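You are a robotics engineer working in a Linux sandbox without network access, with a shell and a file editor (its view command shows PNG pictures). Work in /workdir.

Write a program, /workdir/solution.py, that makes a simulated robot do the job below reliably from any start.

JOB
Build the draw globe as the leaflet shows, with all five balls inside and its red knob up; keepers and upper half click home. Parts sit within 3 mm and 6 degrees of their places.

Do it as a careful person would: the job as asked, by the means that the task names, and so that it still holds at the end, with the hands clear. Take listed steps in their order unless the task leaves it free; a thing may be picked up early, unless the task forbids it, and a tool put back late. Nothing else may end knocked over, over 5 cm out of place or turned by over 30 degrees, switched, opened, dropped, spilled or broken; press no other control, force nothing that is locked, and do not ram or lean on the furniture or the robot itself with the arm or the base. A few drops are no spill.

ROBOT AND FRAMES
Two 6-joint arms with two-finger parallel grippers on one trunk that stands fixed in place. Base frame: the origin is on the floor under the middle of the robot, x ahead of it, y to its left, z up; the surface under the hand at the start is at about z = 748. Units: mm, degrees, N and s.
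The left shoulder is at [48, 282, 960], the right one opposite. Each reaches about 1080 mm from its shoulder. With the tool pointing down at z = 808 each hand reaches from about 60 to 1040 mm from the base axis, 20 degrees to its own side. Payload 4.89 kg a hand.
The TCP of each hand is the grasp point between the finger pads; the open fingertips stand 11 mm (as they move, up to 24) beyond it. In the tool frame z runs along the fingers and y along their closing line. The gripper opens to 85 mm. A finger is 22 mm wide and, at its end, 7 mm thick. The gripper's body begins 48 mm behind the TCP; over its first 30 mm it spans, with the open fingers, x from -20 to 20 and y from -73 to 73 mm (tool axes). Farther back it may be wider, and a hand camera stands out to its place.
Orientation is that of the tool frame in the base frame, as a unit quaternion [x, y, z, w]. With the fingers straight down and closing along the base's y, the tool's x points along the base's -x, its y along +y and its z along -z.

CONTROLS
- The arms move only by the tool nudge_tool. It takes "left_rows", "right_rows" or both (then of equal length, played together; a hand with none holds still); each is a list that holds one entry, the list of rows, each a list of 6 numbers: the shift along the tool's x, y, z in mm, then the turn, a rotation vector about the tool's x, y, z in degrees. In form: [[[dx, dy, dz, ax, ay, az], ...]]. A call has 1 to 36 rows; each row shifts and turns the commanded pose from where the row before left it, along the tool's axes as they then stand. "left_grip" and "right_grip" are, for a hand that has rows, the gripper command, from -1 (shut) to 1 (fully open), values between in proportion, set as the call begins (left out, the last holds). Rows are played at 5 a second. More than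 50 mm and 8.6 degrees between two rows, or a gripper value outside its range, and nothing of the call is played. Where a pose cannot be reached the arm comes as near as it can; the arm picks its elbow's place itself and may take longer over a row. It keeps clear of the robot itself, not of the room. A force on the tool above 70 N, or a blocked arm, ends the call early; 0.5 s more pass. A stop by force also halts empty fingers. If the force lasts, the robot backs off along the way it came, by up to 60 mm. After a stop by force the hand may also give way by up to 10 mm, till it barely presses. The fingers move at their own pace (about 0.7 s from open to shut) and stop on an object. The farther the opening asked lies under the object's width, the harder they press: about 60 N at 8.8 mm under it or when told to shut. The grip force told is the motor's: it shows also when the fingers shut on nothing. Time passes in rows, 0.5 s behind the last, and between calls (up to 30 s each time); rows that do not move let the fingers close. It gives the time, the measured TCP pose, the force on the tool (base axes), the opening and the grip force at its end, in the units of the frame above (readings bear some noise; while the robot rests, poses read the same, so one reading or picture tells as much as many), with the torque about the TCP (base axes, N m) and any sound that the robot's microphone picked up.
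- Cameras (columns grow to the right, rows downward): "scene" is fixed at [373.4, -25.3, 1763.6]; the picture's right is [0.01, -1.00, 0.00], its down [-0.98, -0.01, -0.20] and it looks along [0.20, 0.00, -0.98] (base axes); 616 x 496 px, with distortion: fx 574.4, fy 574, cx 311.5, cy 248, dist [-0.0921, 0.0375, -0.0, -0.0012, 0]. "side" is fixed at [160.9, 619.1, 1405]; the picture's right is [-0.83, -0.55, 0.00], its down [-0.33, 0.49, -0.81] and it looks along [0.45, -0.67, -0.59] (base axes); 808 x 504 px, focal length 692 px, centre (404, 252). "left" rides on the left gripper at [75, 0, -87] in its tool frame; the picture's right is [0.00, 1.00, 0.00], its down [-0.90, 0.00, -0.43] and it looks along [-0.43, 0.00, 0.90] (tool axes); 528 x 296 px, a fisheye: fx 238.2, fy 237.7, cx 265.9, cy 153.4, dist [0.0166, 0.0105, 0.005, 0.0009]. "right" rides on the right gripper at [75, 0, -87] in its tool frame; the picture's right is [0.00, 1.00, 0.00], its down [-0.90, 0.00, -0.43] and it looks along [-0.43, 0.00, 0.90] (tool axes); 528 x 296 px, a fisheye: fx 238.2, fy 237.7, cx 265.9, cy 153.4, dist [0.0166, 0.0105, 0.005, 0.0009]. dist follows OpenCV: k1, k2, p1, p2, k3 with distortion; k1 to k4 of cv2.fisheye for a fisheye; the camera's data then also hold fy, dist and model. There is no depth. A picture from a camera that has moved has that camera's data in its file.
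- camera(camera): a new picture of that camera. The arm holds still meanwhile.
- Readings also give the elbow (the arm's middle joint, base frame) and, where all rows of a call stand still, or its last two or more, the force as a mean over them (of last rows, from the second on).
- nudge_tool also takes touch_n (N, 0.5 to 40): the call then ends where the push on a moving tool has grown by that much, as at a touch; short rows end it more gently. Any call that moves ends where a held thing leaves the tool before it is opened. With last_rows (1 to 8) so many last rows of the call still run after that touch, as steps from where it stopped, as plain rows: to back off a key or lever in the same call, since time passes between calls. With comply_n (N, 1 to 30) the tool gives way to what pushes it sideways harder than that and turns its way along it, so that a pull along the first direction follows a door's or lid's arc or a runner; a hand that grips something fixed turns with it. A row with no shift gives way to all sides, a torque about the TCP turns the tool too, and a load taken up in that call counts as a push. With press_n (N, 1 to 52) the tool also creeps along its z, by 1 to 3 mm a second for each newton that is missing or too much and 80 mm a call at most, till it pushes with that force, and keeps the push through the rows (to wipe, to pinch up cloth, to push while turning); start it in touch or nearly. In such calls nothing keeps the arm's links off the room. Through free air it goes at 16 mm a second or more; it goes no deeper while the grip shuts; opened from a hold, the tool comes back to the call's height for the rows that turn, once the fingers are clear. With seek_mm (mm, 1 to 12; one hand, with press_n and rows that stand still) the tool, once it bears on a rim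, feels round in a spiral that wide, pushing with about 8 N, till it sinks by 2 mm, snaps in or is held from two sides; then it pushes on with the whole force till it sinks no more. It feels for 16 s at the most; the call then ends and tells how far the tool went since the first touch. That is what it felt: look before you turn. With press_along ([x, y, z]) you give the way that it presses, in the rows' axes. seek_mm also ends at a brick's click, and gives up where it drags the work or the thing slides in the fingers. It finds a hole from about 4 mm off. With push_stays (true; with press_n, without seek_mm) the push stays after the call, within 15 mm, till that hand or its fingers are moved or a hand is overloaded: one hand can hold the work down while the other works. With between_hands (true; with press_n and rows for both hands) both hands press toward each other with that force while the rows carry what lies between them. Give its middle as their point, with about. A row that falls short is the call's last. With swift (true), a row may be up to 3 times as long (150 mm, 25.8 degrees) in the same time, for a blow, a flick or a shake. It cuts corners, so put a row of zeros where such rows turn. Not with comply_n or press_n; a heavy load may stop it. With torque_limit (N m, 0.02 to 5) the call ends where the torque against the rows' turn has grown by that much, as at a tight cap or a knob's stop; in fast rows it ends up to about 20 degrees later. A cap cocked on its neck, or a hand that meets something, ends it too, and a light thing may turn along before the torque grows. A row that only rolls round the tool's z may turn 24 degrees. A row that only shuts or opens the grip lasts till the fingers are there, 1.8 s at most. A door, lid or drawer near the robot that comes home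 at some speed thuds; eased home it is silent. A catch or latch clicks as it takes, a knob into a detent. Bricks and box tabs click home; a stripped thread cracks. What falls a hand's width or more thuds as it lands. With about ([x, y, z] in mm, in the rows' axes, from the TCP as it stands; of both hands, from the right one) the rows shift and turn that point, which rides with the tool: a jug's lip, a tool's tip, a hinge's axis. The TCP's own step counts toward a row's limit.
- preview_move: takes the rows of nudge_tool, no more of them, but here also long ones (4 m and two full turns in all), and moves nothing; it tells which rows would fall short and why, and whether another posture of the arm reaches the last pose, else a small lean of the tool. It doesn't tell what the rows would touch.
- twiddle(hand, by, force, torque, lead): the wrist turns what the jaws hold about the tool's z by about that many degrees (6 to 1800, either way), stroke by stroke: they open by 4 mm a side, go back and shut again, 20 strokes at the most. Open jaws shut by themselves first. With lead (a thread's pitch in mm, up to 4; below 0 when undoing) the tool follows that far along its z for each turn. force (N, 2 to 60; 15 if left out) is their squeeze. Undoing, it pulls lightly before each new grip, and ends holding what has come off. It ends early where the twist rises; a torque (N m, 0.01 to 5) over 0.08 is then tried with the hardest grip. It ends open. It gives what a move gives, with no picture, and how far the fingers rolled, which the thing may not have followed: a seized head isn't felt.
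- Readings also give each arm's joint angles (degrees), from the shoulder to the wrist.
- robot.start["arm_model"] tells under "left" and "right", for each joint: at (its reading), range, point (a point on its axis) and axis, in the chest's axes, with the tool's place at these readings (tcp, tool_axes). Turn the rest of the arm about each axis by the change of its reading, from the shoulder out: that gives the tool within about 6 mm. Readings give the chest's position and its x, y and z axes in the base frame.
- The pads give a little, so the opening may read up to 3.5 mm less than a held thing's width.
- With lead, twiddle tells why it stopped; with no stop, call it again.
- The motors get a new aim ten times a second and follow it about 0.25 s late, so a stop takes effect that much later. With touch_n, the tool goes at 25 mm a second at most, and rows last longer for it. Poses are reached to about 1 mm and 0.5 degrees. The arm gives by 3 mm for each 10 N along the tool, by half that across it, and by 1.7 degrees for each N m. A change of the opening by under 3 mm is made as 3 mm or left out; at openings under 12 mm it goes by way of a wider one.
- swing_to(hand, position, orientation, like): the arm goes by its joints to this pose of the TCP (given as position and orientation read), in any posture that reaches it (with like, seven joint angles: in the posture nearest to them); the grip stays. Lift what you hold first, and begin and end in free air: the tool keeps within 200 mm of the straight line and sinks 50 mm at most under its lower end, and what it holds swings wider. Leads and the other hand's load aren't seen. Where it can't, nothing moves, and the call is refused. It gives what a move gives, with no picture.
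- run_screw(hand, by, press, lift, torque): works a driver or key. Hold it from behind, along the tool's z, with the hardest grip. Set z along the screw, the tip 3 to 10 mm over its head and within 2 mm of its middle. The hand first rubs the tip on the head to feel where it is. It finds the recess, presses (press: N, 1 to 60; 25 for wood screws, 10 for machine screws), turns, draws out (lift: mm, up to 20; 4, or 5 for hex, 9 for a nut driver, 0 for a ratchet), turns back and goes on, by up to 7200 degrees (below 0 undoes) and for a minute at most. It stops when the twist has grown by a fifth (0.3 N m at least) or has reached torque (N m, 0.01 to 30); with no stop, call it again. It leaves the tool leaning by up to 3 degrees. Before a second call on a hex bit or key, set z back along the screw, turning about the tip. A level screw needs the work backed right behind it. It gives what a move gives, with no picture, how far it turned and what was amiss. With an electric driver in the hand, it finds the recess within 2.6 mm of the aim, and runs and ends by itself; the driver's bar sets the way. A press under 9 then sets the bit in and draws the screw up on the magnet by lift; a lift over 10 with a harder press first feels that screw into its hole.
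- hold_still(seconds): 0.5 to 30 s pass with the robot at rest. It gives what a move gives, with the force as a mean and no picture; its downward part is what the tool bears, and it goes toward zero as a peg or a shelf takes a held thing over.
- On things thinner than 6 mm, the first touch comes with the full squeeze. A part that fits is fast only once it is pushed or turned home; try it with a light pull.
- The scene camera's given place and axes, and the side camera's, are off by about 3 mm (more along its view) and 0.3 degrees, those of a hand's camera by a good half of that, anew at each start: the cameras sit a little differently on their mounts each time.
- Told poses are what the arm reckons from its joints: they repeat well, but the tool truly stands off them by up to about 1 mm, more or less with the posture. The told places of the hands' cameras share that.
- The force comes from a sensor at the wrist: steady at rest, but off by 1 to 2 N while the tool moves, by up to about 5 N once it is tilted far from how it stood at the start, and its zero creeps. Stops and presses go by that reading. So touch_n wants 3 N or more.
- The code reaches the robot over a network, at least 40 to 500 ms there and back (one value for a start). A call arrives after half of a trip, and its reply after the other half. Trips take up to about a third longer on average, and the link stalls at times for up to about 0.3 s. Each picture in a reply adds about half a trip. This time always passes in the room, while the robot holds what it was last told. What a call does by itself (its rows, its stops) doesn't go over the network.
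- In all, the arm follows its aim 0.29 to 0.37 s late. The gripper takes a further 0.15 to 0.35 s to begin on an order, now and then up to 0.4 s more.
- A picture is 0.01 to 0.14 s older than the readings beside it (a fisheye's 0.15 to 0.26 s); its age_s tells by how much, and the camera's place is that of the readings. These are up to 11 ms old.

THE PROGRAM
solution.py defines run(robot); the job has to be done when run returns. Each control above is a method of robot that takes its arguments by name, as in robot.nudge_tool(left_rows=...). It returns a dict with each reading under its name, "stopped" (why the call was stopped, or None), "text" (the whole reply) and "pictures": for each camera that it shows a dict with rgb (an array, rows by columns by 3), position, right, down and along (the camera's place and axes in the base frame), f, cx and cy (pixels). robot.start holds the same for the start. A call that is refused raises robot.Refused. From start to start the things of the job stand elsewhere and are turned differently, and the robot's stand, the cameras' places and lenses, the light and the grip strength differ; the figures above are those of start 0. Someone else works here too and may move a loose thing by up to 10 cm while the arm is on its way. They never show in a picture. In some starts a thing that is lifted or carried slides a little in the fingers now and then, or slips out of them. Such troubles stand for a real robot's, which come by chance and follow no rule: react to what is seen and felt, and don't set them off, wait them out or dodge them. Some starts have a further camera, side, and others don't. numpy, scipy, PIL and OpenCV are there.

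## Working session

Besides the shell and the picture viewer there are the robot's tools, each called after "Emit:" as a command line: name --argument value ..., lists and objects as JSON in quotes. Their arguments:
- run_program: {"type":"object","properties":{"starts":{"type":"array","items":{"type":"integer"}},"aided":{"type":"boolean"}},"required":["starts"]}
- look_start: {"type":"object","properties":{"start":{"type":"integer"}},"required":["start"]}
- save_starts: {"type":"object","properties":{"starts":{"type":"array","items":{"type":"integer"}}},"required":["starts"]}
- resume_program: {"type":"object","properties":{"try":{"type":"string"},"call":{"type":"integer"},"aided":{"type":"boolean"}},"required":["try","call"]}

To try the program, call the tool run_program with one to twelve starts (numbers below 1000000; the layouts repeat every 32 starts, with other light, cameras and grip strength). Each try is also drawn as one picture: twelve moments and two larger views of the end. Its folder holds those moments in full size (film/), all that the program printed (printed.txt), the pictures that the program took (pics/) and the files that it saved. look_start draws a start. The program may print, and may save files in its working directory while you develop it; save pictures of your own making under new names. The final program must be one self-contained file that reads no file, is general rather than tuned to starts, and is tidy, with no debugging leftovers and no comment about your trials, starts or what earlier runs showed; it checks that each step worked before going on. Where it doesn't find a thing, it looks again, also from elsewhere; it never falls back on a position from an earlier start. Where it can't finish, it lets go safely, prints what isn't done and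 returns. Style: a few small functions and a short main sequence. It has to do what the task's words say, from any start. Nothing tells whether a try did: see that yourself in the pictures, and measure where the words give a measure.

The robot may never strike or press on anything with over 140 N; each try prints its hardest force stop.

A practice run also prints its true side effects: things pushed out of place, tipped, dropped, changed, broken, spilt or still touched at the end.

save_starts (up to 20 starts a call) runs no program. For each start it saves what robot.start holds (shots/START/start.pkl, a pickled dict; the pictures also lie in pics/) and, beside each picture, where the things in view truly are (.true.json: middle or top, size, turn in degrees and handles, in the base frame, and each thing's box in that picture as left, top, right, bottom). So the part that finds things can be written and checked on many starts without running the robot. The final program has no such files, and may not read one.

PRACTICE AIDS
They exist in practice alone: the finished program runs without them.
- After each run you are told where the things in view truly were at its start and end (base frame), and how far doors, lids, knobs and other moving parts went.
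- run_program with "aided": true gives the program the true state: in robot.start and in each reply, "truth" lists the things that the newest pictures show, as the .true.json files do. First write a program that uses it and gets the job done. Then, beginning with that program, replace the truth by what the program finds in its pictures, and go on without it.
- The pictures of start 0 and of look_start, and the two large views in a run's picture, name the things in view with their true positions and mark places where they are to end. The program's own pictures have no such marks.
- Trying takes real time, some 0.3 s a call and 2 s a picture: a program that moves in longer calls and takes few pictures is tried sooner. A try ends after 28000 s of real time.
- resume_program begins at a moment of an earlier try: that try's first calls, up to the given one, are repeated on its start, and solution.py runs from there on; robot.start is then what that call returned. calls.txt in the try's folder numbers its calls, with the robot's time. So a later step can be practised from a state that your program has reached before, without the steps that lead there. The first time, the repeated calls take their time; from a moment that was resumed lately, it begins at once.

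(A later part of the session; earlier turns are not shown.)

```bash
cd /workdir; cat src/e_arm.py src/f_plan.py
```

```text
# ------------------------------------------------------------------ the arms

SLIDE = 25  # how far a carried part may sink in the fingers unnoticed


class Trouble(Exception):
    """A step that did not go as planned."""


def blend(start, goal, spin, step):
    """Poses on the straight way to `goal`, going round by `spin` degrees about the tool's z."""
    swing = turn_of(inv(start) @ goal @ turned(Z, -spin))
    shift = goal[:3, 3] - start[:3, 3]
    count = int(max(length(shift) / step, (length(swing) + abs(spin)) / 7.5)) + 1
    return [pose(t * shift) @ start @ pose(turn=t * swing) @ turned(Z, t * spin)
            for t in np.arange(1, count + 1) / count]


def straightened(tool):
    """The tool pose swung the short way till its fingers point down."""
    swing = np.degrees(np.arccos(-tool[2, 2].clip(-1, 1))) * unit(np.cross(Z, -tool[2, :3]))
    return tool @ pose(turn=swing)


class Arm:
    """One arm: where it can reach, what room it takes up, and its calls to the robot."""

    def __init__(self, robot, name):
        self.robot, self.name = robot, name
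        self.side = 1 if name == 'left' else -1
        self.mount, self.offset, self.bias = CAMERA_MOUNT, np.zeros(3), np.zeros(3)
        self.reading, self.clicked = robot.start, False
        self.load = self.hold = self.grasp_view = None
        self.tool = self.measured

        model = robot.start['arm_model'][name]
        points, sideways = np.array(model['point']), np.array(model['axis'][1])
        in_plane = points - np.outer(points @ sideways, sideways)
        self.shoulder = points[0] + robot.start['chest position']
        self.offsets = (points[[3, 4, 5]] - points[0]) @ sideways
        self.upper_arm, self.forearm = length(in_plane[3] - in_plane[1]), length(in_plane[4] - in_plane[3])
        self.hand = abs((points[5] - model['tcp']) @ model['axis'][6])
        self.wrist = length(np.cross(points[5] - model['tcp'], model['axis'][6]))

    @property
    def gap(self):
        return self.reading[f'{self.name}_finger_gap']

    @property
    def squeezing(self):
        return self.reading[f'{self.name}_gripper_force'] > 10

    @property
    def measured(self):
        turn = Rotation.from_quat(self.reading[f'{self.name}_orientation']).as_rotvec(degrees=True)
        return pose(self.reading[f'{self.name}_position'] + self.offset + self.bias, turn)

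    def look(self):
        """Takes a picture; its place also tells the tool's pose more finely than the readings do."""
        view = View(self.robot.camera(camera=self.name)['pictures'][self.name], self)
        self.bias = self.bias + 0.5 * (view.tool[:3, 3] - self.measured[:3, 3])
        self.follow(view.tool)
        return view

    def follow(self, tool):
        self.tool = tool
        if self.load:
            self.load.pose = tool @ self.hold

    def posture(self, tools):
        """For tool poses: how far out of reach (below 0 if within), the last joint's angle, and the
        joints' places."""
        axis, centre = tools[:, :3, 2], tools[:, :3, 3] - self.hand * tools[:, :3, 2]
        out = centre - self.shoulder
        radius = np.maximum(length(out[:, :2]), 140)
        heading = np.arctan2(out[:, 1], out[:, 0]) - np.arcsin(self.offsets[2] / radius)
        ahead = np.outer(np.cos(heading), X) + np.outer(np.sin(heading), Y)
        sideways = np.cross(Z, ahead)
        link = np.cross(axis, sideways)
        slant, link = length(link), unit(link)
        twist = np.degrees(np.arctan2((np.cross(link, -tools[:, :3, 0]) * axis).sum(1),
                                      (link * -tools[:, :3, 0]).sum(1)))
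        wrist = centre - self.wrist * link
        reach = wrist - self.offsets[2] * sideways - self.shoulder
        span = length(reach)
        along = (self.upper_arm ** 2 - self.forearm ** 2 + span ** 2) / (2 * span)
        rise = np.sqrt((self.upper_arm ** 2 - along ** 2).clip(0))
        elbow = self.shoulder + along[:, None] * unit(reach) + rise[:, None] * np.cross(unit(reach), sideways)
        excess = np.max([span / (self.upper_arm + self.forearm) - 0.975, 1 - span / 240, 1 - radius / 260,
                         np.abs(twist) / 165 - 1, 0.3 - slant, -0.2 - (link * ahead).sum(1)], 0)
        chain = [elbow + self.offsets[0] * sideways, self.shoulder + reach + self.offsets[1] * sideways,
                 wrist, centre, centre + 65 * axis]
        return excess, twist, np.stack(chain, 1)

    def strain(self, tools):
        """How awkward tool poses are: far tilted, far twisted or out of reach."""
        excess, twist, _ = self.posture(tools)
        tilt = np.degrees(np.arccos(-tools[:, 2, 2].clip(-1, 1)))
        strain = (tilt / 45) ** 2 / 2 + (tilt / 60) ** 6 + (twist / 155) ** 8
        return np.where((excess < 0) & (tilt < 85), strain, np.inf)

    def risk(self, tools, things, gap=None, coarseness=1):
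        """For each tool pose: 0 with arm, hand and load far from the things, 1 at a touch."""
        tools = np.reshape(tools, (-1, 4, 4))
        excess, _, chain = self.posture(tools)
        shares = np.linspace(0, 1, 5)[:, None, None, None]
        links = chain[:, :-1] * shares + chain[:, 1:] * (1 - shares)
        points = gripper_points(round(self.gap if gap is None else gap), coarseness)
        if self.load and gap is None:
            points = np.vstack([points, np.pad(carry(self.hold, self.load.shape.points), ((0, 0), (0, 1)))])
        placed = points[:, :3] @ tools[:, :3, :3].transpose(0, 2, 1) + tools[:, None, :3, 3]
        total = 40 * excess.clip(0)
        for thing in things:
            room = (thing.distance(links, True, reach=110) - 70).min((0, 2))
            near = thing.distance(placed[:, ::len(points) // 35], reach=-np.inf).min(1) < 70
            room[near] = np.minimum(room[near], (thing.distance(placed[near], True) - points[:, 3]).min(1))
            total += np.where(room > 0, np.exp(-room.clip(0) / thing.doubt), 1 - room)
        return total

    def way(self, start, goal, step):
        twists = self.posture(np.array([start, goal]))[1]
        return blend(start, goal, twists[1] - twists[0], step)

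    def play(self, tools, settle=2, gap=None, **options):
        """Runs through the poses; tells whether it got through without being stopped."""
        steps = [inv(a) @ b for a, b in zip([self.tool, *tools], tools)]
        rows = [[*map(float, step[:3, 3]), *map(float, turn_of(step))] for step in steps] + [[0.0] * 6] * settle
        if gap is not None:
            options[f'{self.name}_grip'] = float(np.clip(gap / 42.5 - 1, -1, 1))
        for first in range(0, len(rows), 36):
            try:
                self.reading = self.robot.nudge_tool(**{f'{self.name}_rows': [rows[first:first + 36]]}, **options)
            except self.robot.Refused as refusal:
                self.follow(self.measured)
                raise Trouble(f'a move was refused: {refusal}') from refusal
            self.clicked |= 'snap' in str(self.reading.get('heard'))
            if self.reading['stopped']:
                break
        goal = [self.tool, *tools][-1]
        error = inv(goal) @ self.measured
        astray = max(length(error[:3, 3]), length(turn_of(error))) > 1.5
        self.follow(self.measured if astray or self.reading['stopped'] or 'press_n' in options else goal)
        if self.load and self.gap < 4:
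            part, self.load = self.load, None
            part.pose = pose((*part.middle[:2], TABLE_HEIGHT + 10))
            raise Trouble('it slipped out of the fingers')
        return not self.reading['stopped']

    def move(self, goal, step=30, **options):
        return self.play(self.way(self.tool, goal, step), **options)

    def shift(self, offset, step=15, **options):
        return self.move(pose(offset) @ self.tool, step, **options)

    def set_gap(self, gap):
        self.play([], settle=1, gap=gap)

    def press(self, force, direction, **options):
        self.play([], settle=6, press_n=force, press_along=(direction @ self.tool[:3, :3]).tolist(), **options)

    def route(self, goal, things, overhead):
        """The lowest way to `goal` that is clear of the things: straight if short, else up, across and
        down; from under something, the hand first draws back along its fingers."""
        far = length((goal - self.tool)[:3, 3]) > 130
        allowed = 0.05 + 1.2 * self.risk([self.tool, goal], things).max()
        best, heights = (allowed + 0.7, None), np.arange(min(self.tool[2, 3], goal[2, 3]), 1200, 25)
        for start, upright, height in itertools.product(self.tool @ [np.eye(4), pose(-60 * Z)], (False, True), heights):
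            raised = [pose(Z * max(0, height - end[2, 3])) @ end for end in (start, goal)]
            across = [straightened(end) for end in raised] if upright else raised
            corners = [self.tool, start, raised[0], *across, raised[1], goal]
            legs = [leg for leg in zip(corners, corners[1:]) if not np.allclose(*leg)] or [(goal, goal)]
            crossing = np.array([across[0], *self.way(*across, 20)])
            risk = far * self.risk(crossing, [overhead], self.gap, 3).max()
            if self.load and risk < best[0]:
                risk += min(0.3, self.risk(pose(-SLIDE * Z) @ crossing, things, coarseness=3).max())
            if risk < best[0]:
                risk += self.risk([tool for leg in legs for tool in self.way(*leg, 12)], things).max()
            if risk < best[0]:
                best = risk, [tool for leg in legs for tool in (*self.way(*leg, 20 if self.load else 40), leg[1])][:-1]
            if risk < allowed:
                break
        if best[1] is None:
            raise Trouble(f'the {self.name} arm has no clear way')
        return best[1]


# ------------------------------------------------------------------ choosing a grasp

Grasp = collections.namedtuple('Grasp', 'cost arm part grip width way seat', defaults=[None] * 4)
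PLAY = 10
STANDOFF = 32
GOOD, FAIR, HOPELESS = 8, 11, 22


def upward(tool):
    """A short step up, as nearly upright as the space between the pads allows."""
    return 35 * unit(Z - tool[:3, 1] * tool[2, 1])


def way_out(arm, part, tool, gap, things):
    """The risk and the step of the safer way between a grip on the part and free air: upward, or,
    from under an overhang, back along the fingers."""
    def risk(way):
        gone = np.array([0, 10, 25, 50, 75, 100, 130, 160])
        tools = [pose(min(100, mm) * unit(way) + max(0, mm - 100) * Z) @ tool for mm in gone]
        hand = np.array([carry(on_way, gripper_points(gap)[::3, :3]) for on_way in tools[1:5]])
        return arm.risk(tools, things, gap) + 3 * (part.distance(hand, True).min() < 0.5)

    up, back = risk(upward(tool)), -100 * tool[:3, 2]
    best = up.max(), upward(tool)
    if up.max() > arm.risk([tool], things, gap)[0] + 0.3:
        room = distance(things, carry(part.pose, part.shape.points) + np.linspace(0, back, 8)[:, None], True).min(1)
        if room.min() >= min(0, room[0]):
            best = min(best, (risk(back).max() + 0.3, back), key=lambda choice: choice[0])
    return best


def awkwardness(arm, tools):
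    """The arm's strain at the tool poses, which it must also be able to reach from well above."""
    flat = tools.reshape(-1, 4, 4)
    above = flat.copy()
    above[:, 2, 3] = (flat[:, 2, 3] + 60).clip(TABLE_HEIGHT + 240)
    return np.maximum(arm.strain(flat), arm.strain(above)).reshape(tools.shape[:-2])


def best_seat(arm, places, width, entry, things, limit=HOPELESS):
    """Of the tool poses at which a held part could be let go: the least cost, and which it is."""
    strains, best = awkwardness(arm, places), (np.inf, 0)
    least = strains + 10 * arm.risk(places, things, width + PLAY, 3)
    for tried, index in enumerate(np.argsort(least)):
        if least[index] >= min(limit, best[0] - 0.5 * tried):
            break
        way = [pose(offset) @ places[index] for offset in
               (0 * Z, STANDOFF / 2 * entry, STANDOFF * entry, STANDOFF * entry + 40 * Z, upward(places[index]))]
        risk = max(arm.risk(way[:4], things, width).max(), arm.risk(way[::4], things, width + PLAY).max())
        best = min(best, (strains[index] + 10 * risk, index))
    return best


def best_grasp(arm, part, seats, entry, things):
    """The safest grip that takes the part from where it lies to one of the seats."""
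    grips, widths, contacts = part.kind.grips
    seats = part.kind.all_ways(seats)
    picks, places = part.pose @ grips, seats @ grips[:, None]
    at_part = awkwardness(arm, picks) + 4 * (1 - contacts)
    for snag in part.snags:
        at_part += 5 * (length((picks - snag)[:, :3, 3]) + 20 * length((picks - snag)[:, :3, 2]) < 8)
    least = at_part + awkwardness(arm, places).min(1)
    for width in set(widths):
        some = (widths == width) & (least < HOPELESS)
        least[some] += 10 * arm.risk(picks[some], things, width + PLAY, 3)
    best = Grasp(HOPELESS, arm, part)
    for tried, i in enumerate(np.argsort(least)[:200]):
        if least[i] >= best.cost - 0.02 * tried * (best.grip is not None):
            break
        risk, way = way_out(arm, part, picks[i], widths[i] + PLAY, things)
        cost = at_part[i] + 10 * max(risk, arm.risk([picks[i], pose(way) @ picks[i]], things, widths[i]).max())
        more, j = best_seat(arm, places[i], widths[i], entry, things, best.cost - cost)
        if cost + more < best.cost:
            best = Grasp(cost + more, arm, part, grips[i], widths[i], way, seats[j])
    return best
```

```bash
cd /workdir; cat src/g_cell.py
```

```text
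# ------------------------------------------------------------------ keeping track of the scene

SURVEY = [(-30, 280, 90), (-30, 90, 90), (60, 60, 15), (60, 250, 15),
          (-90, 250, -15), (-90, 60, -15), (-30, 200, -90), (-30, 40, -90)]


def hand_down(at, yaw=0, tilt=0):
    return pose(at, yaw * Z) @ DOWN @ turned(Y, tilt)


def gaze(point, reach, yaw, tilt):
    """The tool pose that puts the point in the middle of its camera's picture."""
    return hand_down(point, yaw, tilt) @ pose(turn=turn_of(CAMERA_MOUNT)) @ pose(-reach * Z) @ inv(CAMERA_MOUNT)


class Cell:
    """The two arms, and what is known to stand before them."""

    def __init__(self, robot):
        self.arms = Arm(robot, 'left'), Arm(robot, 'right')
        self.table = Thing(TABLE, pose((450, 0, TABLE_HEIGHT)))
        self.bench = self.base = None
        self.around, self.parts, self.lost = [], [], []
        self.phantoms = collections.deque(maxlen=3)  # finds that a close look did not bear out
        self.survey_spins = itertools.cycle((0, 12, -12))

    def loose(self, kind):
        return [part for part in self.parts if part.kind is kind and not part.fitted]

    def fitted(self, kind):
        return [part for part in self.parts if part.kind is kind and part.fitted]

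    def lacking(self, kind):
        return len(PLACES[kind]) - len(self.fitted(kind))

    def lose(self, part):
        """Counts a part as missing until a search tells where it is."""
        self.parts.remove(part)
        self.lost.append(part)

    def place_of(self, part):
        return min(PLACES[part.kind], key=lambda place: part.kind.apart(part.pose, self.base.pose @ place)[0])

    def misfit(self, part):
        """The shift, in the base's axes, and the angle by which a part is off its place."""
        here, place = inv(self.base.pose) @ part.pose, self.place_of(part)
        return Thing(part.shape, here).middle - Thing(part.shape, place).middle, part.kind.apart(here, place)[1]

    @property
    def finished_globe(self):
        return [Thing(kind.shape, self.base.pose @ place) for kind in PLACES for place in PLACES[kind][:2]]

    @property
    def globe(self):
        """The base and the parts that are built onto it."""
        return [part for part in self.parts if part.fitted and part.kind is not BALLS]

    @property
    def supports(self):
        trays = [thing for thing in self.around if thing.shape is OTHER_TRAY]
        return [thing for thing in (self.table, self.bench, *trays, *self.globe) if thing]

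    @property
    def overhead(self):
        """The layer in which a loose part might stand unseen."""
        height = 100 if len(self.fitted(UPRIGHTS)) == 2 else 140
        return Thing(Shape([box(4000, 4000, (0, height))]), pose(TABLE_HEIGHT * Z), 3)

    def things(self, *but):
        loose = [part for part in self.parts if not part.fitted]
        return [thing for thing in dict.fromkeys(self.supports + self.around + loose) if thing not in but]

    def evidence(self, views, region, step, *but):
        backdrop = [thing for thing in self.things(self.table, *but) if thing.shape is not SHIRTS]
        return Evidence(views, region, step, [thing for thing in self.supports if thing not in but], backdrop)

    def go(self, arm, goal):
        if not arm.play(arm.route(goal, self.things(arm.load), self.overhead)):
            arm.play([])
            raise Trouble(f'the {arm.name} arm was stopped on its way')

    def park(self, arm):
        goal = hand_down((480, 560 * arm.side, 1120))
        if length(arm.tool[:3, 3] - goal[:3, 3]) > 20:
            self.go(arm, goal)
            if not arm.load:
                arm.set_gap(85)

    def nearer_arm(self, point):
        return self.arms[int(point[1] < 0)]

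    def make_way(self, arm):
        self.park(self.arms[self.arms[0] is arm])

    def look_at(self, arm, point, yaws, reach=240, at=()):
        """Pictures of a point from about these directions, taken with the hand overhead."""
        self.make_way(arm)
        spin, tilt, back = np.array(list(itertools.product(ALL_ROUND, (0, -15, 15), (0, 30, 60, 100)))).T
        things, views = self.things(arm.load), []
        for yaw in yaws:
            tools = np.array([gaze(point, *choice) for choice in zip(reach + back, yaw + spin, tilt)])
            rays = point + np.linspace(0.12, 0.9, 25)[:, None, None] * ((tools @ CAMERA_MOUNT)[:, :3, 3] - point)
            hidden = (distance(self.things(arm.load, *at), rays) < 6).any(0)
            cost = (spin / 45) ** 2 + np.abs(tilt) / 30 + back / 60 + 2 * hidden + arm.strain(tools)
            self.go(arm, tools[np.argmin(cost + 30 * arm.risk(tools, things + [self.overhead]))])
            views.append(arm.look())
        return views


def find_bench(cell):
    """Looks down from high up until the trays are found, and sets out what stands by them."""
    views = []
    for ahead in 560, 700, 450:
        for arm in cell.arms:
            arm.shift((1100 - arm.tool[2, 3]) * Z, 40, gap=85)
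            arm.move(hand_down((ahead, 260 * arm.side, 1100)), 40)
            views.append(arm.look())
        region = box((300, 1050), 1300, (TABLE_HEIGHT - 8, TABLE_HEIGHT + 32))
        bench, like = cell.evidence(views, region, 4).find(BENCHES, [], 4)
        if like > LIKELY:
            cell.bench, cell.table.pose, bench.doubt = bench, bench.pose, 1
            leaflets = [Thing(LEAFLET, bench.pose @ pose(y * Y), 4) for y in range(-81, 82, 3)]
            cell.around = [Thing(SHIRTS, bench.pose, 2), Thing(OTHER_KIT, bench.pose, 3), Thing(OTHER_TRAY, bench.pose),
                           max(leaflets, key=lambda leaflet: edge_share([leaflet], views))]
            return views
    raise Trouble('the bench with the kit was not found')


def survey(cell):
    """Pictures of the whole bench, from slightly other places each time."""
    views, spin = [], next(cell.survey_spins)
    for arm in cell.arms:
        side = arm.side * np.sign(cell.bench.pose[1, 1])
        for x, y, yaw in SURVEY:
            point = carry(cell.bench.pose, x * X + y * side * Y)
            views += cell.look_at(arm, point, [yaw * arm.side + spin], 300)
    return views


def skirt_base(cell):
    """Pictures of the ground on the four sides of the base, which the globe hides from most places."""
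    views, sides = [], carry(cell.base.pose, np.array([110 * X, -110 * X, 70 * Y, -70 * Y]))
    for point in sorted(sides, key=lambda point: point[1]):
        inward = cell.base.pose[:3, 3] - point
        with contextlib.suppress(Trouble):
            views += cell.look_at(cell.nearer_arm(point), point, [np.degrees(np.arctan2(inward[1], inward[0]))])
    return views


def plate_side(base, views, things):
    """Above 0 if the brass name plate is on the base's -y face, below 0 if on the other."""
    lead = 0
    for side in -1, 1:
        face = base.pose @ pose(55 * side * Y)
        facing = [view for view in views if side * unit(carry(inv(face), view.camera[:3, 3]))[1] > 0.25]
        plate, blank = (colour_at(carry(base.pose, np.array([(x, 55.3 * side, z) for x in xs for z in (9, 12, 15)])),
                                  WOOD, facing, things) for xs in (range(-40, 41, 4), (-85, -75, -65, 65, 75, 85)))
        if len(plate) > 40 and len(blank) > 8:
            lead -= side * (np.mean(plate) - np.mean(blank) - 0.3)
    return lead


def find_base(cell, views):
    """Finds the base and which way it faces, and tunes both cameras on it and on the trays."""
    for _ in range(3):
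        base, like = cell.evidence(views, box((-210, 170), 600, (-8, 32), cell.bench.pose), 4).find(BASES, [], 3)
        lead = plate_side(base, views, [base, *cell.things()])
        if like > LIKELY and abs(lead) > 0.15:
            break
        views += survey(cell)
    else:
        raise Trouble('the base, or its name plate, was not found')
    base.pose, base.fitted, base.doubt = base.pose @ turned(Z, 180 * (lead < 0)), True, 1
    cell.base, cell.parts = base, [base]
    refine([cell.bench], views, [base], SLIDING)
    for arm in cell.arms:
        calibrate(arm, [view for view in views if view.arm is arm], [cell.bench, base])
    refine([base], views, [], SLIDING)


def read_turn(cell, part, views):
    """Settles the turn of a round part, which its outline hardly tells."""
    if part.kind is WHEELS:
        read_roll(part, views)
    if part.kind is BALLS:
        part.pose = pose(part.middle, turn_of(cell.bench.pose))
    if part.kind is LOWER_HALVES:
        scan(part, [part.pose @ turned(Z, angle) for angle in np.arange(0, 180, 1.5)], views, cell.things(part))
        refine([part], views, cell.things(part), SLIDING)


def take_stock(cell, views, width=840):
    """Finds all the loose parts afresh, the large ones first."""
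    cell.parts = [part for part in cell.parts if part.fitted]
    evidence = cell.evidence(views, box((-216, 220), width, (-7.5, 135), cell.bench.pose), 3)
    evidence.explain(cell.phantoms)
    for kind in UPPER_HALVES, LOWER_HALVES, UPRIGHTS, WHEELS, KEEPERS, BALLS:
        for _ in range(cell.lacking(kind)):
            part, like = evidence.find(kind, cell.things())
            if like > LIKELY / 2:
                read_turn(cell, part, nearest_views(views, part.middle))
                cell.parts.append(part)
                evidence.explain([part])


def relocate(cell, part, views):
    """Fits a loose part to new views, searching round its place if need be; gives its likeness."""
    others = cell.things(part)
    refine([part], views, others, part.kind.slack)
    part.settle(cell.supports)
    like = np.nan_to_num(likeness(part, views, others))
    size = part.kind.size
    for reach, step, enough in (size + 130, 3, SURE if part.snags else LIKELY), (size + 15, 1 + size / 40, SURE):
        if like > enough:
            continue
        region = box(2 * reach, 2 * reach, (-7.5, min(150, part.middle[2] - TABLE_HEIGHT + reach)),
                     pose((*part.middle[:2], TABLE_HEIGHT)))
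        found, found_like = cell.evidence(views, region, step, part).find(part.kind, others)
        if found_like > max(like, LIKELY / 2):
            part.pose, like = found.pose, found_like
    read_turn(cell, part, views)
    return like


def inspect(cell, arm, part):
    """Looks closely at a loose part and checks on its neighbours, any of which may have been moved."""
    expected = part.pose
    for _ in range(3):
        point = part.middle
        views = cell.look_at(arm, point, (100 * arm.side, 0, -100 * arm.side), at=[part])
        for other in [other for other in cell.parts if not other.fitted and other is not part]:
            if length(other.middle - point) < 170 and likeness(other, views, cell.things()) < LIKELY:
                if relocate(cell, other, views) < LIKELY:
                    cell.parts.remove(other)
        if relocate(cell, part, views) < LIKELY and length(part.middle - point) < 25:
            break
        if length(part.middle - point) < 25:
            return views
    part.pose = expected
    cell.lose(part)
    raise Trouble('it is not where it was')


def follow_base(cell, views):
    """Fits the base to new views and takes the globe along; tells whether it was still about there."""
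    base, before, others = cell.base, cell.base.pose, cell.things(cell.base)
    scan(base, [before @ pose(shift * X) for shift in range(-20, 21)], views, others)
    refine([base], views, others, SLIDING)
    like = np.nan_to_num(likeness(base, views, others))
    if like < SURE:
        evidence = cell.evidence(views, box(460, 400, (-8, 32), before), 4, *cell.globe)
        found, found_like = evidence.find(BASES, cell.things(*cell.globe), 3)
        better = found_like > max(LIKELY, like)
        base.pose = found.pose @ turned(Z, 180 * (found.pose[:3, 0] @ before[:3, 0] < 0)) if better else before
    for part in cell.globe[1:]:
        part.pose = base.pose @ inv(before) @ part.pose
    return like >= SURE


def check_globe(cell, arm):
    """Looks at the globe as it stands, finds it again if it was moved, and fits its parts anew."""
    for _ in range(3):
        point = carry(cell.base.pose, 37 * Z * min(3, len(cell.globe) - 1))
        views = cell.look_at(arm, point, (70 * arm.side, -70 * arm.side), 240, cell.globe)
        if follow_base(cell, views):
            break
    for part in cell.globe[1:]:
        place, others = cell.base.pose @ cell.place_of(part), cell.things(part)
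        plays = [turned(Y, way / 2) if part.kind is UPRIGHTS else pose(way * X)
                 for way in range(-6, 17 if part.kind is WHEELS else 7)]
        scan(part, place @ plays, views, others)
        refine([part], views, others, (1, 1, FIXED, 0.5, 1, 0.5), pose(part.pose[:3, 3], turn_of(place)))
    return views
```

```bash
cd /workdir; cat src/h_steps.py
```

```text
# ------------------------------------------------------------------ handling a part

DROP = 6  # a tilted fingertip may touch the ground while the part is still this far above it


def resting_places(cell, part, rest):
    """Poses in which the part could be laid down so turned, the most open ones first."""
    things = cell.things(part) + cell.finished_globe
    drop = carry(rest, part.shape.points)[:, 2].min()
    spots = carry(cell.bench.pose, np.mgrid[-150:101:10, -330:331:10, 0:9:8].reshape(3, -1).T)
    spots = spots[np.abs(distance(cell.supports, spots)) < 0.5]
    openness = np.min([distance(things, spots + height * Z, True) / height for height in (30, 70, 120)], 0)
    openness -= length(spots - part.middle) / 3000
    while openness.max() > 0.3:
        spot = spots[np.argmax(openness)]
        openness[length(spots - spot) < 35] = 0
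        for spin in spins(Z, 360 if part.kind is BALLS else 45):
            points = carry(pose(spot - drop * Z) @ spin @ rest, part.shape.points)
            feet = points[points[:, 2] < spot[2] + 0.5]
            if distance(things, feet - Z).max() < 0 and distance(things, points + 8 * Z, True).min() > 7:
                yield pose(spot - drop * Z) @ spin @ rest


def choose_grasp(arms, parts, seats, entry, things):
    """The first good grasp on one of the parts, nearer arm first, or else the best there is."""
    grasps = []
    for arm, part in sorted(itertools.product(arms, parts), key=lambda pair: -pair[0].side * pair[1].middle[1]):
        grasps.append(best_grasp(arm, part, seats, entry, [thing for thing in things if thing is not part]))
        if grasps[-1].cost < GOOD:
            break
    return min(grasps, key=lambda grasp: grasp.cost)


def choose_lift(arms, part, things):
    """The best grasp for just lifting the part."""
    return choose_grasp(arms, [part], [pose(160 * Z) @ part.pose], Z, things)


def cheaper(grasp, other):
    """The other grasp if it is clearly the better one."""
    return other if other.cost < grasp.cost - 2 else grasp


def choose_stopover(cell, direct, seats, entry):
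    """A grasp that lays the part down for a second one to take it on to its seat, if both are then
    clearly better than the direct grasp."""
    part, best, things = direct.part, direct, cell.things(direct.part)
    for rest in *part.kind.rests[::-1], pose(turn=turn_of(part.pose)):
        least = choose_grasp(cell.arms, [part], pose(part.middle + 200 * Z) @ spins(Z, 45) @ rest, Z, things).cost
        for place in itertools.islice(resting_places(cell, part, rest), 160):
            if best.cost <= max(FAIR, least + 2):
                break
            second = choose_grasp(cell.arms, [Part(part.kind, place)], seats, entry, things)
            if cheaper(best, second) is second:
                first = choose_grasp(cell.arms, [part], [pose(DROP * Z) @ place], Z, things)
                best = cheaper(best, first._replace(cost=max(first.cost, second.cost)))
    return best


def open_places(cell, part):
    """Some poses on open ground for the part, turned as it is."""
    return list(itertools.islice(resting_places(cell, part, pose(turn=turn_of(part.pose))), 32))


def choose_seat(cell, arm, seats, entry):
    """The seat that is best to reach with the part as the hand holds it."""
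    seats = arm.load.kind.all_ways(seats)
    cost, index = best_seat(arm, seats @ inv(arm.hold), arm.gap, entry, cell.things(arm.load))
    if cost >= HOPELESS:
        raise Trouble('there is no room to put it down as it is held')
    return seats[index]


def clear_of(arm, part, tool, gap, way):
    """The tool pose drawn back by the step `way`, and on till the fingers are well clear of the part."""
    tools = [pose(way + more * unit(way)) @ tool for more in range(0, 120, 10)]
    return tools[np.argmax(np.r_[arm.risk(tools[:-1], [part], gap) < 0.03, True])]


def reach_for(cell, grasp):
    """Brings the open fingers over the part and takes a last picture of it."""
    _, arm, part, grip, width, way, _ = grasp
    if grasp.cost >= HOPELESS:
        raise Trouble('there is no room to grasp it')
    part.snags.append(part.pose @ grip)
    cell.make_way(arm)
    arm.set_gap(width + PLAY)
    cell.go(arm, clear_of(arm, part, part.pose @ grip, width + PLAY, way))
    return arm.look()


def close_on(grasp, tool):
    _, arm, part, _, width, way, _ = grasp
    clear = clear_of(arm, part, tool, width + PLAY, way)
    arm.move(clear, settle=0)
    arm.move(tool, 8, touch_n=6)
    if arrived := length((arm.tool - tool)[:3, 3]) < 3:
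        arm.set_gap(0)
    if not -4 < arm.gap - width < 2.5:
        arm.set_gap(width + PLAY)
        arm.move(clear, touch_n=15)
        raise Trouble('the fingers did not close on it as planned' if arrived else 'the fingers met something')
    part.snags.clear()


def pick_up(cell, grasp, views):
    _, arm, part, grip, *_ = grasp
    views, others = views + [reach_for(cell, grasp)], cell.things(part)
    refine([part], views, others, part.kind.slack)
    part.settle(cell.supports)
    if not still_there(part, views[-1], others):
        raise Trouble('it was moved')
    close_on(grasp, part.pose @ grip)
    view = arm.look()
    error = inv(view.tool) @ part.pose @ grip
    part.pose = view.tool @ pose(error[:3, 3] * (1, 0, 1), turn_of(error) * Y) @ inv(grip)
    if part.kind is WHEELS:
        read_roll(part, views + [view])
    arm.load, arm.hold, arm.grasp_view = part, inv(view.tool) @ part.pose, view
    arm.shift(grasp.way)


def hover(arm, seat, entry):
    """The tool pose from which the held part is moved onto the seat."""
    return pose((STANDOFF + SLIDE * entry[2]) * entry) @ seat @ inv(arm.hold)


def shortfall(arm, seat, entry):
    return (arm.load.pose - seat)[:3, 3] @ entry


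def lower_onto(arm, seat, entry, beyond):
    """Moves the held part in till it touches; tells whether it did."""
    arm.move(hover(arm, seat, entry), settle=0)
    return not arm.move(pose(-beyond * entry) @ seat @ inv(arm.hold), 4, touch_n=5)


def let_go(arm, part):
    arm.load, gap = None, arm.gap + PLAY
    arm.set_gap(gap)
    arm.move(clear_of(arm, part, arm.tool, gap, upward(arm.tool)), 10, touch_n=10)


def lay_down(cell, arm, seat):
    cell.go(arm, hover(arm, seat, Z))
    lower_onto(arm, seat, Z, DROP + 4)
    arm.load.laid_at = arm.load.middle
    let_go(arm, arm.load)


@contextlib.contextmanager
def fingertips_on(cell, arm, part, aside=0):
    """Sets the shut fingertips on top of the part, and lifts them off again afterwards."""
    points = carry(part.pose, part.shape.points)
    height = points[:, 2].max()
    top = np.append(points[points[:, 2] > height - 2.5, :2].mean(0), height)
    touches = np.array([spin @ pose(offset * X) for spin in spins(Z, 30) for offset in (0, -8, 8)])
    tools = hand_down(top + aside + fingertip(0) * Z) @ touches
    costs = arm.strain(tools) + 10 * arm.risk(tools, cell.things(part), 0) + length(touches[:, :3, 3]) / 2
    if costs.min() >= HOPELESS:
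        raise Trouble('there is no room to touch it')
    arm.set_gap(0)
    cell.go(arm, pose(15 * Z) @ tools[np.argmin(costs)])
    arm.shift(-18 * Z, 2, touch_n=4)
    yield
    arm.shift(25 * Z)
    arm.set_gap(40)


def choose_drag(cell, arm, part):
    """The short way along the ground that best frees a hemmed-in part, and what grasping it would
    cost then."""
    things, best = cell.things(part), (HOPELESS, None)
    points = carry(pose(Z) @ part.pose, part.shape.points)
    for reach, spin in itertools.product((0.3, 0.55, 0.8, 1.05), spins(Z, 45)):
        way = reach * part.kind.size * (cell.bench.pose @ spin)[:3, 0]
        room = distance(things, points + np.linspace(0, way, 5)[:, None], True).min(1)
        if best[0] > GOOD / 2 and room.min() >= min(0, room[0]):
            cost = choose_lift([arm], Part(part.kind, pose(way) @ part.pose), things).cost
            best = min(best, (cost, way), key=lambda choice: choice[0])
    return best


def drag(cell, arm, part, way):
    """Draws a part along under the fingertips; a ball rolls, and so goes half as far as they do."""
    stroke = 2 * way if part.kind is BALLS else way
    with fingertips_on(cell, arm, part, (way - stroke) / 2):
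        arm.press(5, -Z)
        arm.shift(stroke, 2, touch_n=20)
    part.pose = pose(way) @ part.pose


def fetch(cell, parts, seats, entry):
    """Picks up the handiest part and gives the grasp; or, where no good grasp leads to a seat, only
    brings the part to a better place."""
    _, arm, part, *_ = choose_grasp(cell.arms, parts, seats, entry, cell.things())
    views = inspect(cell, arm, part)
    shift, angle = cell.misfit(part)
    if length(shift) < 6 and angle < 10 and part.kind not in CLICKING:
        part.fitted = True
        check_globe(cell, arm)
        return None
    grasp = direct = choose_grasp(cell.arms, [part], seats, entry, cell.things())
    if direct.cost > FAIR:
        lift = choose_lift(cell.arms, part, cell.things()).cost
        cost, way = choose_drag(cell, arm, part) if lift > FAIR else (lift, None)
        if cost < lift - 3:
            with contextlib.suppress(Trouble):
                return drag(cell, arm, part, way)
        grasp = choose_stopover(cell, direct, seats, entry)
        just_laid = length(part.middle - part.laid_at) < 15
        if grasp.cost > (HOPELESS - 2 if just_laid else max(FAIR, lift + 2)):
            grasp = cheaper(grasp, choose_grasp(cell.arms, [part], open_places(cell, part), Z, cell.things()))
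    pick_up(cell, grasp, views if grasp.arm is arm else inspect(cell, grasp.arm, part))
    return grasp if grasp is direct else lay_down(cell, grasp.arm, grasp.seat)


def recover(cell):
    """Sets down, turned as it is, what a hand still holds, and brings low hands up clear."""
    for arm in cell.arms:
        if arm.load:
            arm.shift(SLIDE * Z, touch_n=15)
            lay_down(cell, arm, choose_seat(cell, arm, open_places(cell, arm.load), Z))
        elif arm.tool[2, 3] < TABLE_HEIGHT + 130 or arm.squeezing:
            arm.set_gap(min(85, arm.gap + PLAY * arm.squeezing))
            arm.shift(1.5 * upward(arm.tool), touch_n=15)
```

```bash
cd /workdir; cat src/i_build.py; cat fw.py
```

```text
# ------------------------------------------------------------------ building

RESTING = 48.4  # the wheel's middle lies so far above the axle when it rests on a keeper
FLUSH = 54.5  # from the bowl's inner wall to the end of the axle
SHORTFALLS = {UPRIGHTS: 11, LOWER_HALVES: 6, KEEPERS: 5, WHEELS: 3.5, BALLS: 12, UPPER_HALVES: 4}
FORCES = {UPRIGHTS: [10], KEEPERS: [15, 25], UPPER_HALVES: [25, 40, 52]}


def seats_for(cell, kind):
    """The free places for a part of this kind as the globe stands, and the direction from which it
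    comes onto them."""
    base = cell.base.pose
    uprights = [upright.pose for upright in cell.fitted(UPRIGHTS)]
    if kind is UPRIGHTS:
        seats = base @ PLACES[kind]
    elif kind is KEEPERS:
        seats = [upright @ pose(124 * Z) for upright in uprights]
    elif kind is LOWER_HALVES:
        one, other = (carry(upright, 104 * Z) for upright in uprights)
        seats = [pose((one + other) / 2, Z * np.degrees(np.arctan2(*(other - one)[1::-1])))]
    else:
        lower = cell.fitted(LOWER_HALVES)[0].pose
        if kind is WHEELS:
            return [lower @ pose(PLACES[kind][0][0, 3] * X)], lower[:3, 0]
        return [pose(carry(lower, -6 * Z)) if kind is BALLS else lower], Z
    return [seat for seat in seats if all(kind.apart(seat, part.pose)[0] > 30 for part in cell.fitted(kind))], Z


def sighted(cell, view, seat):
    """The seat's pose as this view has it, which cancels the arm's small errors of reckoning."""
    ghosts = [Thing(part.shape, part.pose) for part in cell.globe]
    refine(ghosts, [view], cell.things(*cell.globe), (1, 1, 0.3, 0.1, 0.1, 0.3), pose(seat[:3, 3]))
    seen = ghosts[0].pose @ inv(cell.base.pose) @ seat
    return pose((seat - seen)[2, 3] * Z) @ seen


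def feel_hold(cell, arm, seat, entry):
    """Rests the held wheel on top of the keeper, which tells how high it sits in the fingers."""
    resting = pose(RESTING * Z - 18 * entry) @ seat
    cell.go(arm, pose(SLIDE * Z) @ resting @ inv(arm.hold))
    arm.shift(-(SLIDE + 5) * Z, 1, touch_n=3)
    arm.look()
    error = shortfall(arm, resting, Z)
    arm.shift(SLIDE * Z)
    if abs(error) > 4:
        raise Trouble('it does not sit in the fingers as it was taken')
    arm.hold = inv(arm.tool) @ pose(-error * Z) @ arm.load.pose


def slide_on(cell, arm, seat, entry):
    """Moves the held wheel onto the axle; tells whether it got there. A wheel that misses pushes the
    base off with hardly any force, so the base has to stay, and the axle to bear a light push down."""
    lower_onto(arm, seat, entry, 0)
    base = Thing(BASE, cell.base.pose)
    scan(base, [pose(-way * entry) @ base.pose for way in range(20)], [arm.look()], cell.things(cell.base))
    if shortfall(arm, base.pose @ inv(cell.base.pose) @ seat, entry) > SHORTFALLS[WHEELS]:
        return False
    level, borne = arm.tool, not arm.shift(-7 * Z, 1, touch_n=5)
    arm.move(level, 2)
    return borne


def slide_in(cell, arm, seat, entry):
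    """Moves the held part onto its seat, feeling for it if need be; tells whether it got there."""
    kind = arm.load.kind
    if kind is WHEELS:
        return slide_on(cell, arm, seat, entry)
    touched = lower_onto(arm, seat, entry, 2.5 if kind is BALLS else 6)
    if shortfall(arm, seat, entry) > 3.5 and kind is not BALLS:
        arm.press(10, -entry, seek_mm=3)
    return shortfall(arm, seat, entry) <= SHORTFALLS[kind] and (touched or kind is BALLS)


def insert(cell, arm):
    """Carries the held part to its seat, lines it up by sight and moves it in; gives that seat."""
    part = arm.load
    for attempt, sideways in enumerate((0, 0) if part.kind is WHEELS else (0, 0, 1, -1)):
        seats, entry = seats_for(cell, part.kind)
        seat = choose_seat(cell, arm, seats, entry)
        if part.kind is WHEELS:
            feel_hold(cell, arm, seat, entry)
        cell.go(arm, hover(arm, seat, entry))
        view = arm.look()
        if part.kind is not BALLS and has_slid(part.shape, arm.hold, arm.grasp_view, view):
            raise Trouble('it slid in the fingers')
        if attempt or edge_share(cell.globe, [view], cell.things()) > 0.3:
            aside = pose(sideways * unit(np.cross(entry, arm.tool[:3, 1])))
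            if slide_in(cell, arm, aside @ sighted(cell, view, seat), entry):
                return seat
            arm.shift(STANDOFF * entry, 8)
        check_globe(cell, arm)
    raise Trouble('it does not go in')


def press_home(arm, forces):
    for force in forces:
        if not arm.clicked:
            arm.press(force, -Z)


def search(cell, kind):
    """Looks all round, and then closely, for parts of this kind. Balls that left the fingers over
    the bowl count as inside it once they are not found outside."""
    over_bowl = [part for part in cell.lost if part.kind is BALLS and length(cell.misfit(part)[0][:2]) < 75]
    cell.park(cell.arms[0])
    take_stock(cell, survey(cell) + skirt_base(cell), 1140)
    for part in cell.loose(kind):
        try:
            if part in cell.parts:
                inspect(cell, cell.nearer_arm(part.middle), part)
        except Trouble:
            cell.phantoms.append(part)
    for part in over_bowl[:cell.lacking(BALLS) - len(cell.loose(BALLS))]:
        part.fitted = True
        cell.parts.append(part)
    cell.lost.clear()


def confirm(cell, arm, part):
    """Looks at the globe after work on a part, which counts as loose again if it is not seen there."""
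    views = check_globe(cell, arm)
    if part.kind not in CLICKING and likeness(part, views, cell.things()) < SURE:
        part.fitted = False
        raise Trouble('it is not seen in its place')


def fit_one(cell, kind):
    """Fetches one part of this kind and fits it; tells whether that kind is complete."""
    if not cell.loose(kind):
        search(cell, kind)
    elif grasp := fetch(cell, cell.loose(kind), *seats_for(cell, kind)):
        arm, part = grasp.arm, grasp.part
        arm.clicked = False
        seat = insert(cell, arm)
        press_home(arm, FORCES.get(kind, []))
        let_go(arm, part)
        part.fitted, part.doubt, part.pose = True, 1, seat
        if kind in CLICKING and not arm.clicked:
            with fingertips_on(cell, arm, part):
                press_home(arm, (30, 42, 52))
        if kind is not BALLS:
            confirm(cell, arm, part)
        elif not cell.lacking(kind):
            cell.lose(part)
        if kind in CLICKING and not arm.clicked:
            part.fitted = False
            raise Trouble('it did not click')
    return not cell.lacking(kind)


def make_room(cell):
    """Moves aside a small part that would be hard to grasp beside the globe; tells if there is none."""
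    for part in cell.loose(KEEPERS) + cell.loose(WHEELS) + cell.loose(BALLS):
        if cell.base.distance(part.middle[None]) < 40:
            now, later = (choose_lift(cell.arms, part, cell.things() + more).cost for more in ([], cell.finished_globe))
            if later > max(GOOD, now + 3):
                if grasp := fetch(cell, [part], open_places(cell, part), Z):
                    lay_down(cell, grasp.arm, grasp.seat)
                return False
    return True


def lead(cell, part, motions):
    """Takes hold of a fitted part, leads it slowly through small motions, and looks at the result."""
    grasp = choose_lift(cell.arms, part, cell.things())
    close_on(grasp, sighted(cell, reach_for(cell, grasp), part.pose) @ grasp.grip)
    for motion in motions:
        grasp.arm.move(motion @ grasp.arm.tool, 0.4)
    let_go(grasp.arm, part)
    confirm(cell, grasp.arm, part)


def true_up(cell):
    """Centres and rights the globe on its axle; tells if all was in place. Lifting the axle a little
    lets a leaning upright stand up again."""
    axle = cell.base.pose @ PLACES[LOWER_HALVES][0]
    off = {part: cell.misfit(part)[0] for part in cell.globe[1:]}
    for half in cell.fitted(UPPER_HALVES) or cell.fitted(LOWER_HALVES):
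        error = inv(axle) @ half.pose
        across, roll = error[1, 3], np.degrees(np.arctan2(-error[1, 2], error[2, 2]))
        if abs(roll) > 2 or any(length(off[part]) > (1.2 if part.kind is UPPER_HALVES else 2.1) for part in off):
            lead(cell, half, [nudge(axle, [-off[half][0], -across, 0, -roll, 0, 0]), pose(2.4 * Z), pose(-2.4 * Z)])
            return False
    return True


def squeeze_on(cell, wheel):
    """Pinches the wheel's face towards the bowl's wall, so that it slides on without pushing the
    light globe along; tells whether the pad came to bear on the end of the axle."""
    axle = cell.base.pose @ PLACES[LOWER_HALVES][0]
    grips = [pose(73 * X, roll * X) @ hand_down((fingertip(FLUSH) - 4) * Z, yaw)
             for roll in range(-30, 31, 15) for yaw in (-90, 90)]
    costs = {arm: arm.strain(axle @ grips) + 10 * arm.risk(axle @ grips, cell.things(), 85) for arm in cell.arms}
    arm = min(costs, key=lambda arm: costs[arm].min())
    if costs[arm].min() > FAIR:
        raise Trouble('there is no room to pinch it')
    grip = grips[np.argmin(costs[arm])]
    cell.make_way(arm)
    arm.set_gap(85)
    cell.go(arm, pose(50 * Z) @ axle @ grip)
    tool = sighted(cell, arm.look(), axle) @ grip
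    arm.move(pose(50 * Z) @ tool, settle=0)
    if arm.move(tool, 8, touch_n=6):
        arm.set_gap(FLUSH - 4)
    flush = arm.gap < FLUSH + 1
    arm.set_gap(85)
    arm.shift(50 * Z, 10, touch_n=15)
    confirm(cell, arm, wheel)
    return flush


def repeat(cell, name, times, step, *arguments):
    """Runs a step till it tells that nothing is left for it to do; tells whether that came about."""
    for _ in range(times):
        try:
            recover(cell)
            if step(cell, *arguments):
                return True
        except Trouble as trouble:
            print(f'{name}: {trouble}')
    return False


def prepare(cell):
    views = find_bench(cell) + survey(cell)
    find_base(cell, views)
    take_stock(cell, views)
    return True


def build(cell):
    """Takes the leaflet's steps in turn, going back to one that has come undone."""
    for _ in range(len(PLACES) + 2):
        repeat(cell, 'making room', 4, make_room)
        kind = next(filter(cell.lacking, PLACES), None)
        if not kind or not repeat(cell, kind.name, cell.lacking(kind) + 10, fit_one, kind):
            return
        if kind is WHEELS:
            repeat(cell, 'seating the wheel', 3, squeeze_on, *cell.fitted(WHEELS))
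        repeat(cell, 'truing up', 3, true_up)


def stand_clear(cell):
    with contextlib.suppress(Trouble):
        recover(cell)
    for arm in cell.arms:
        with contextlib.suppress(Trouble):
            if arm.load:
                arm.shift((TABLE_HEIGHT - arm.tool[2, 3]) * Z, 5, touch_n=5)
                let_go(arm, arm.load)
            cell.park(arm)


def faults(cell):
    """What is not done."""
    found = [f'{kind.name} not fitted ({cell.lacking(kind)})' for kind in PLACES if cell.lacking(kind)]
    for part in cell.globe[1:]:
        shift, angle = cell.misfit(part)
        if length(shift) > 3 or angle > 6:
            found.append(f'{part.kind.name} {length(shift):.0f} mm and {angle:.0f} degrees off its place')
    return found


def run(robot):
    cell = Cell(robot)
    if repeat(cell, 'looking round', 2, prepare):
        build(cell)
    stand_clear(cell)
    print('Not done: ' + '; '.join(faults(cell)) if faults(cell) else 'The draw globe is built.')
"""fallen wheel in 037_start142: search offline"""
from lv import *
run='037_start142'; C=calls(run); true=np.array([708.1,64.5,762.2])
def views(a,b,cell): return [lview(run,n,cell)[1] for n in C if a<n<=b]
for st in 341,395,447,511,563:
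    cell=lstate(run,st); V=views(st,st+48,cell)[:20]; cell.parts=[p for p in cell.parts if p.fitted or p.kind is UPPER_HALVES]
    ev=cell.evidence(V,box((-216,220),1140,(-7.5,135),cell.bench.pose),3)
    T=Part(WHEELS,pose(true,95*Z)@turned(Y,-36)); B=inv(cell.bench.pose)
    G=ev.guesses(WHEELS,9); part,like=ev.find(WHEELS,cell.things())
    pr=[ev.sample(T.pose[None],p,c)[0] for p,c in zip(WHEELS.probes,(DARK,DARK,EDGE,ROOM))]
    print(st,len(V),'found',round(like,2),carry(B,part.middle).round(),'true',carry(B,true).round(),'score',ev.score(WHEELS,T.pose[None]).round(2).tolist(),'in %.2f out %.2f edge %.2f'%(pr[0].mean(),pr[1].clip(0).mean(),pr[2].mean()),'like',round(likeness(T,nearest_views(V,T.middle),cell.things()),2))
    print('    ',[(*(B@g_)[:3,3].round().astype(int).tolist(),round(float(s),2)) for g_,s in zip(G,ev.score(WHEELS,np.array(G)))][::2])
```

```bash
cd /workdir; head -12 src/a_geometry.py; cat lv.py; cat o6.py; cat layouts.txt; nproc; free -g
```

```text
"""Builds the draw globe: finds each part with the hand cameras, plans a grasp and fits it."""
import collections
import collections
import contextlib
import copy
import functools
import itertools

import cv2
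import numpy as np
from scipy.spatial.transform import Rotation

"""lv.py RUN call[:x,y,r] ... : overlays the logged state on logged views -> v/a.png"""
from o2 import *
def restore(d,s):
    robot=types.SimpleNamespace(start=common.start(s%32)); cell=Cell(robot); K={k.name:k for k in [*PLACES,BASES]}
    if d['bench'] is not None:
        cell.bench=Part(BENCHES,d['bench']); cell.bench.doubt=1; cell.table.pose=d['bench']
    cell.around=[Thing(SHIRTS,d['around'][0],2),Thing(OTHER_KIT,d['around'][0],3),Thing(OTHER_TRAY,d['around'][0]),Thing(LEAFLET,d['around'][-1],4)] if d['around'] else []
    cell.parts=[Part(K[n],w) for n,w,f in d['parts']]; cell.base=cell.parts[0] if cell.parts else None
    for p,(n,w,f) in zip(cell.parts,d['parts']): p.fitted,p.doubt=f,1 if f else p.doubt
    for a,(m,o,b,t) in zip(cell.arms,d['arms']): a.mount,a.offset,a.bias,a.tool=m,o,b,t
    return cell
def folder(run): return sorted(glob.glob(f'/workdir/runs/{run}*'))[0]
def lstate(run,n):
    f=folder(run); return restore(pickle.load(open(f'{f}/st/{n}.pkl','rb')),int(f.split('start')[-1]))
def lview(run,n,cell=None):
    f=folder(run); name,p,gap,d,ld,truth=pickle.load(open(f'{f}/st/v{n}.pkl','rb'))
    c=cell or restore(d,int(f.split('start')[-1])); a=c.arms[name=='right']; a.reading=dict(a.reading); a.reading[name+'_finger_gap']=gap
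    if ld and not cell: a.load=c.parts[ld]; a.hold=inv(a.tool)@a.load.pose
    v=View(p,a); v.truth=truth; return c,v
def calls(run): return sorted(int(os.path.basename(x)[1:-4]) for x in glob.glob(folder(run)+'/st/v*.pkl'))
if __name__=='__main__':
    ims=[]
    for a in sys.argv[2:]:
        n,_,z=a.partition(':'); cell,v=lview(sys.argv[1],int(n))
        if z:
            x,y,r=map(int,z.split(',')); k=220/r; im=np.pad(draw(v,cell.parts,k),((440,440),(440,440),(0,0))); im=im[int(y*k)+440-185:int(y*k)+440+185,int(x*k)+440-330:int(x*k)+440+330]
        else: im=draw(v,cell.parts,1.25)
        ims.append(cv2.putText(im.copy(),n,(30,30),0,.8,(0,255,255),2))
    ims+=[np.zeros_like(ims[0])]*(len(ims)%2)
    cv2.imwrite('v/a.png',np.vstack([np.hstack(ims[i:i+2]) for i in range(0,len(ims),2)]))
"""kinematic dry run with perfect vision on cached cells (o6.py 5) or on a logged state (o6.py 017_start5:40)"""
from lv import *
import traceback
def sim(cell,tag,job=None):
    t0=time.time(); N={'rows':0,'looks':0}
    def play(arm,tools,settle=2,gap=None,**o):
        N['rows']+=len(tools)+settle; arm.reading=dict(arm.reading); arm.clicked=True
        if tools:
            ok=arm.posture(np.array(tools))[0]<0.02
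            if not ok.all(): print(tag,'  unreachable rows in',[f.name for f in traceback.extract_stack()[-4:-1]])
            arm.follow(tools[-1])
        if gap is not None: arm.reading[arm.name+'_finger_gap']=gap or N.get('w',0)
        if o.get("touch_n")==5 and len(tools)>10 and arm.load.kind not in (WHEELS,BALLS) and sys._getframe(3).f_code.co_name=='slide_in': arm.follow(pose(6*Z)@arm.tool); return False
        if o.get("touch_n")==3: arm.follow(pose(5*Z)@arm.tool); return False
        return o.get("touch_n")!=5 or len(tools)>10
    def look(arm): N['looks']+=1; return types.SimpleNamespace(tool=arm.tool,arm=arm)
    Arm.play,Arm.look=play,look
    g.update(scan=lambda t,poses,*a:setattr(t,'pose',poses[20 if t.kind is BASES else 6] if getattr(t,'fitted',0) else poses[0]),refine=lambda *a:None,likeness=lambda *a:1.,edge_share=lambda *a:.6,still_there=lambda *a:True,read_roll=lambda *a:None,has_slid=lambda *a:False,colour_at=lambda *a:[0],take_stock=lambda *a:None)
    def pick(cell,gr,views): os.environ.get('V') and print('   pick',gr.part.kind.name,gr.arm and gr.arm.name,round(gr.cost,1),gr.width,(inv(cell.bench.pose)@gr.part.pose)[:3,3],gr.part.pose[2,:3]); N['w']=gr.width; N['g']=gr; pick_up(cell,gr,views)
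    def lay(cell,arm,seat): p=arm.load; lay_down(cell,arm,seat); up=seat[2,:3]; lv_=np.eye(3)[np.argmax(abs(up))]*np.sign(up[np.argmax(abs(up))]); seat=seat@pose(turn=unit(np.cross(lv_,up))*np.degrees(np.arccos((lv_@up).clip(-1,1)))) if p.kind in (KEEPERS,UPRIGHTS) else seat; seat=pose(20*Z)@seat; p.pose=pose(-distance(cell.supports,carry(seat,p.shape.points)).min()*Z)@seat; print(tag,'  stopover',p.kind.name)
    g.update(pick_up=pick,lay_down=lay,prepare=lambda c:None)
    def tr(s,m):
        if 'touch it' in m: return
        print(tag,'TROUBLE',m,[f.name for f in traceback.extract_stack()[-6:-1]]); raise SystemError
    Trouble.__init__=tr
    try:
        job() if job else (survey(cell), build(cell)); [cell.park(a) for a in cell.arms]
    except SystemError: pickle.dump([(a.tool,a.hold) for a in cell.arms],open('/tmp/fail.pkl','wb'))
    except Trouble: traceback.print_exc(limit=-4,file=sys.stdout)
    print(tag,'done',N['rows'],N['looks'],f'{time.time()-t0:.0f}s',flush=True)
for a in sys.argv[1:] if __name__=='__main__' else []:
    sim(lstate(*a.split(':')) if ':' in a else cached(int(a))[0],a)
019_start0:40 019_start1:40 022_start66:40 020_start35:63 021_start36:40 018_start5:40 020_start38:40 019_start7:40 020_start40:40 019_start9:40 020_start42:40 020_start43:40 020_start44:40 021_start45:40 019_start14:40 020_start47:40 021_start48:40 018_start17:40 022_start82:40 021_start51:40 021_start52:63 018_start21:40 021_start54:40 021_start55:40 020_start56:40 022_start57:40 022_start58:40 022_start59:40 022_start60:65 022_start61:40 022_start62:40 022_start63:40
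2
               total        used        free      shared  buff/cache   available
Mem:               3           0           3           0           0           3
Swap:              0           0           0
```

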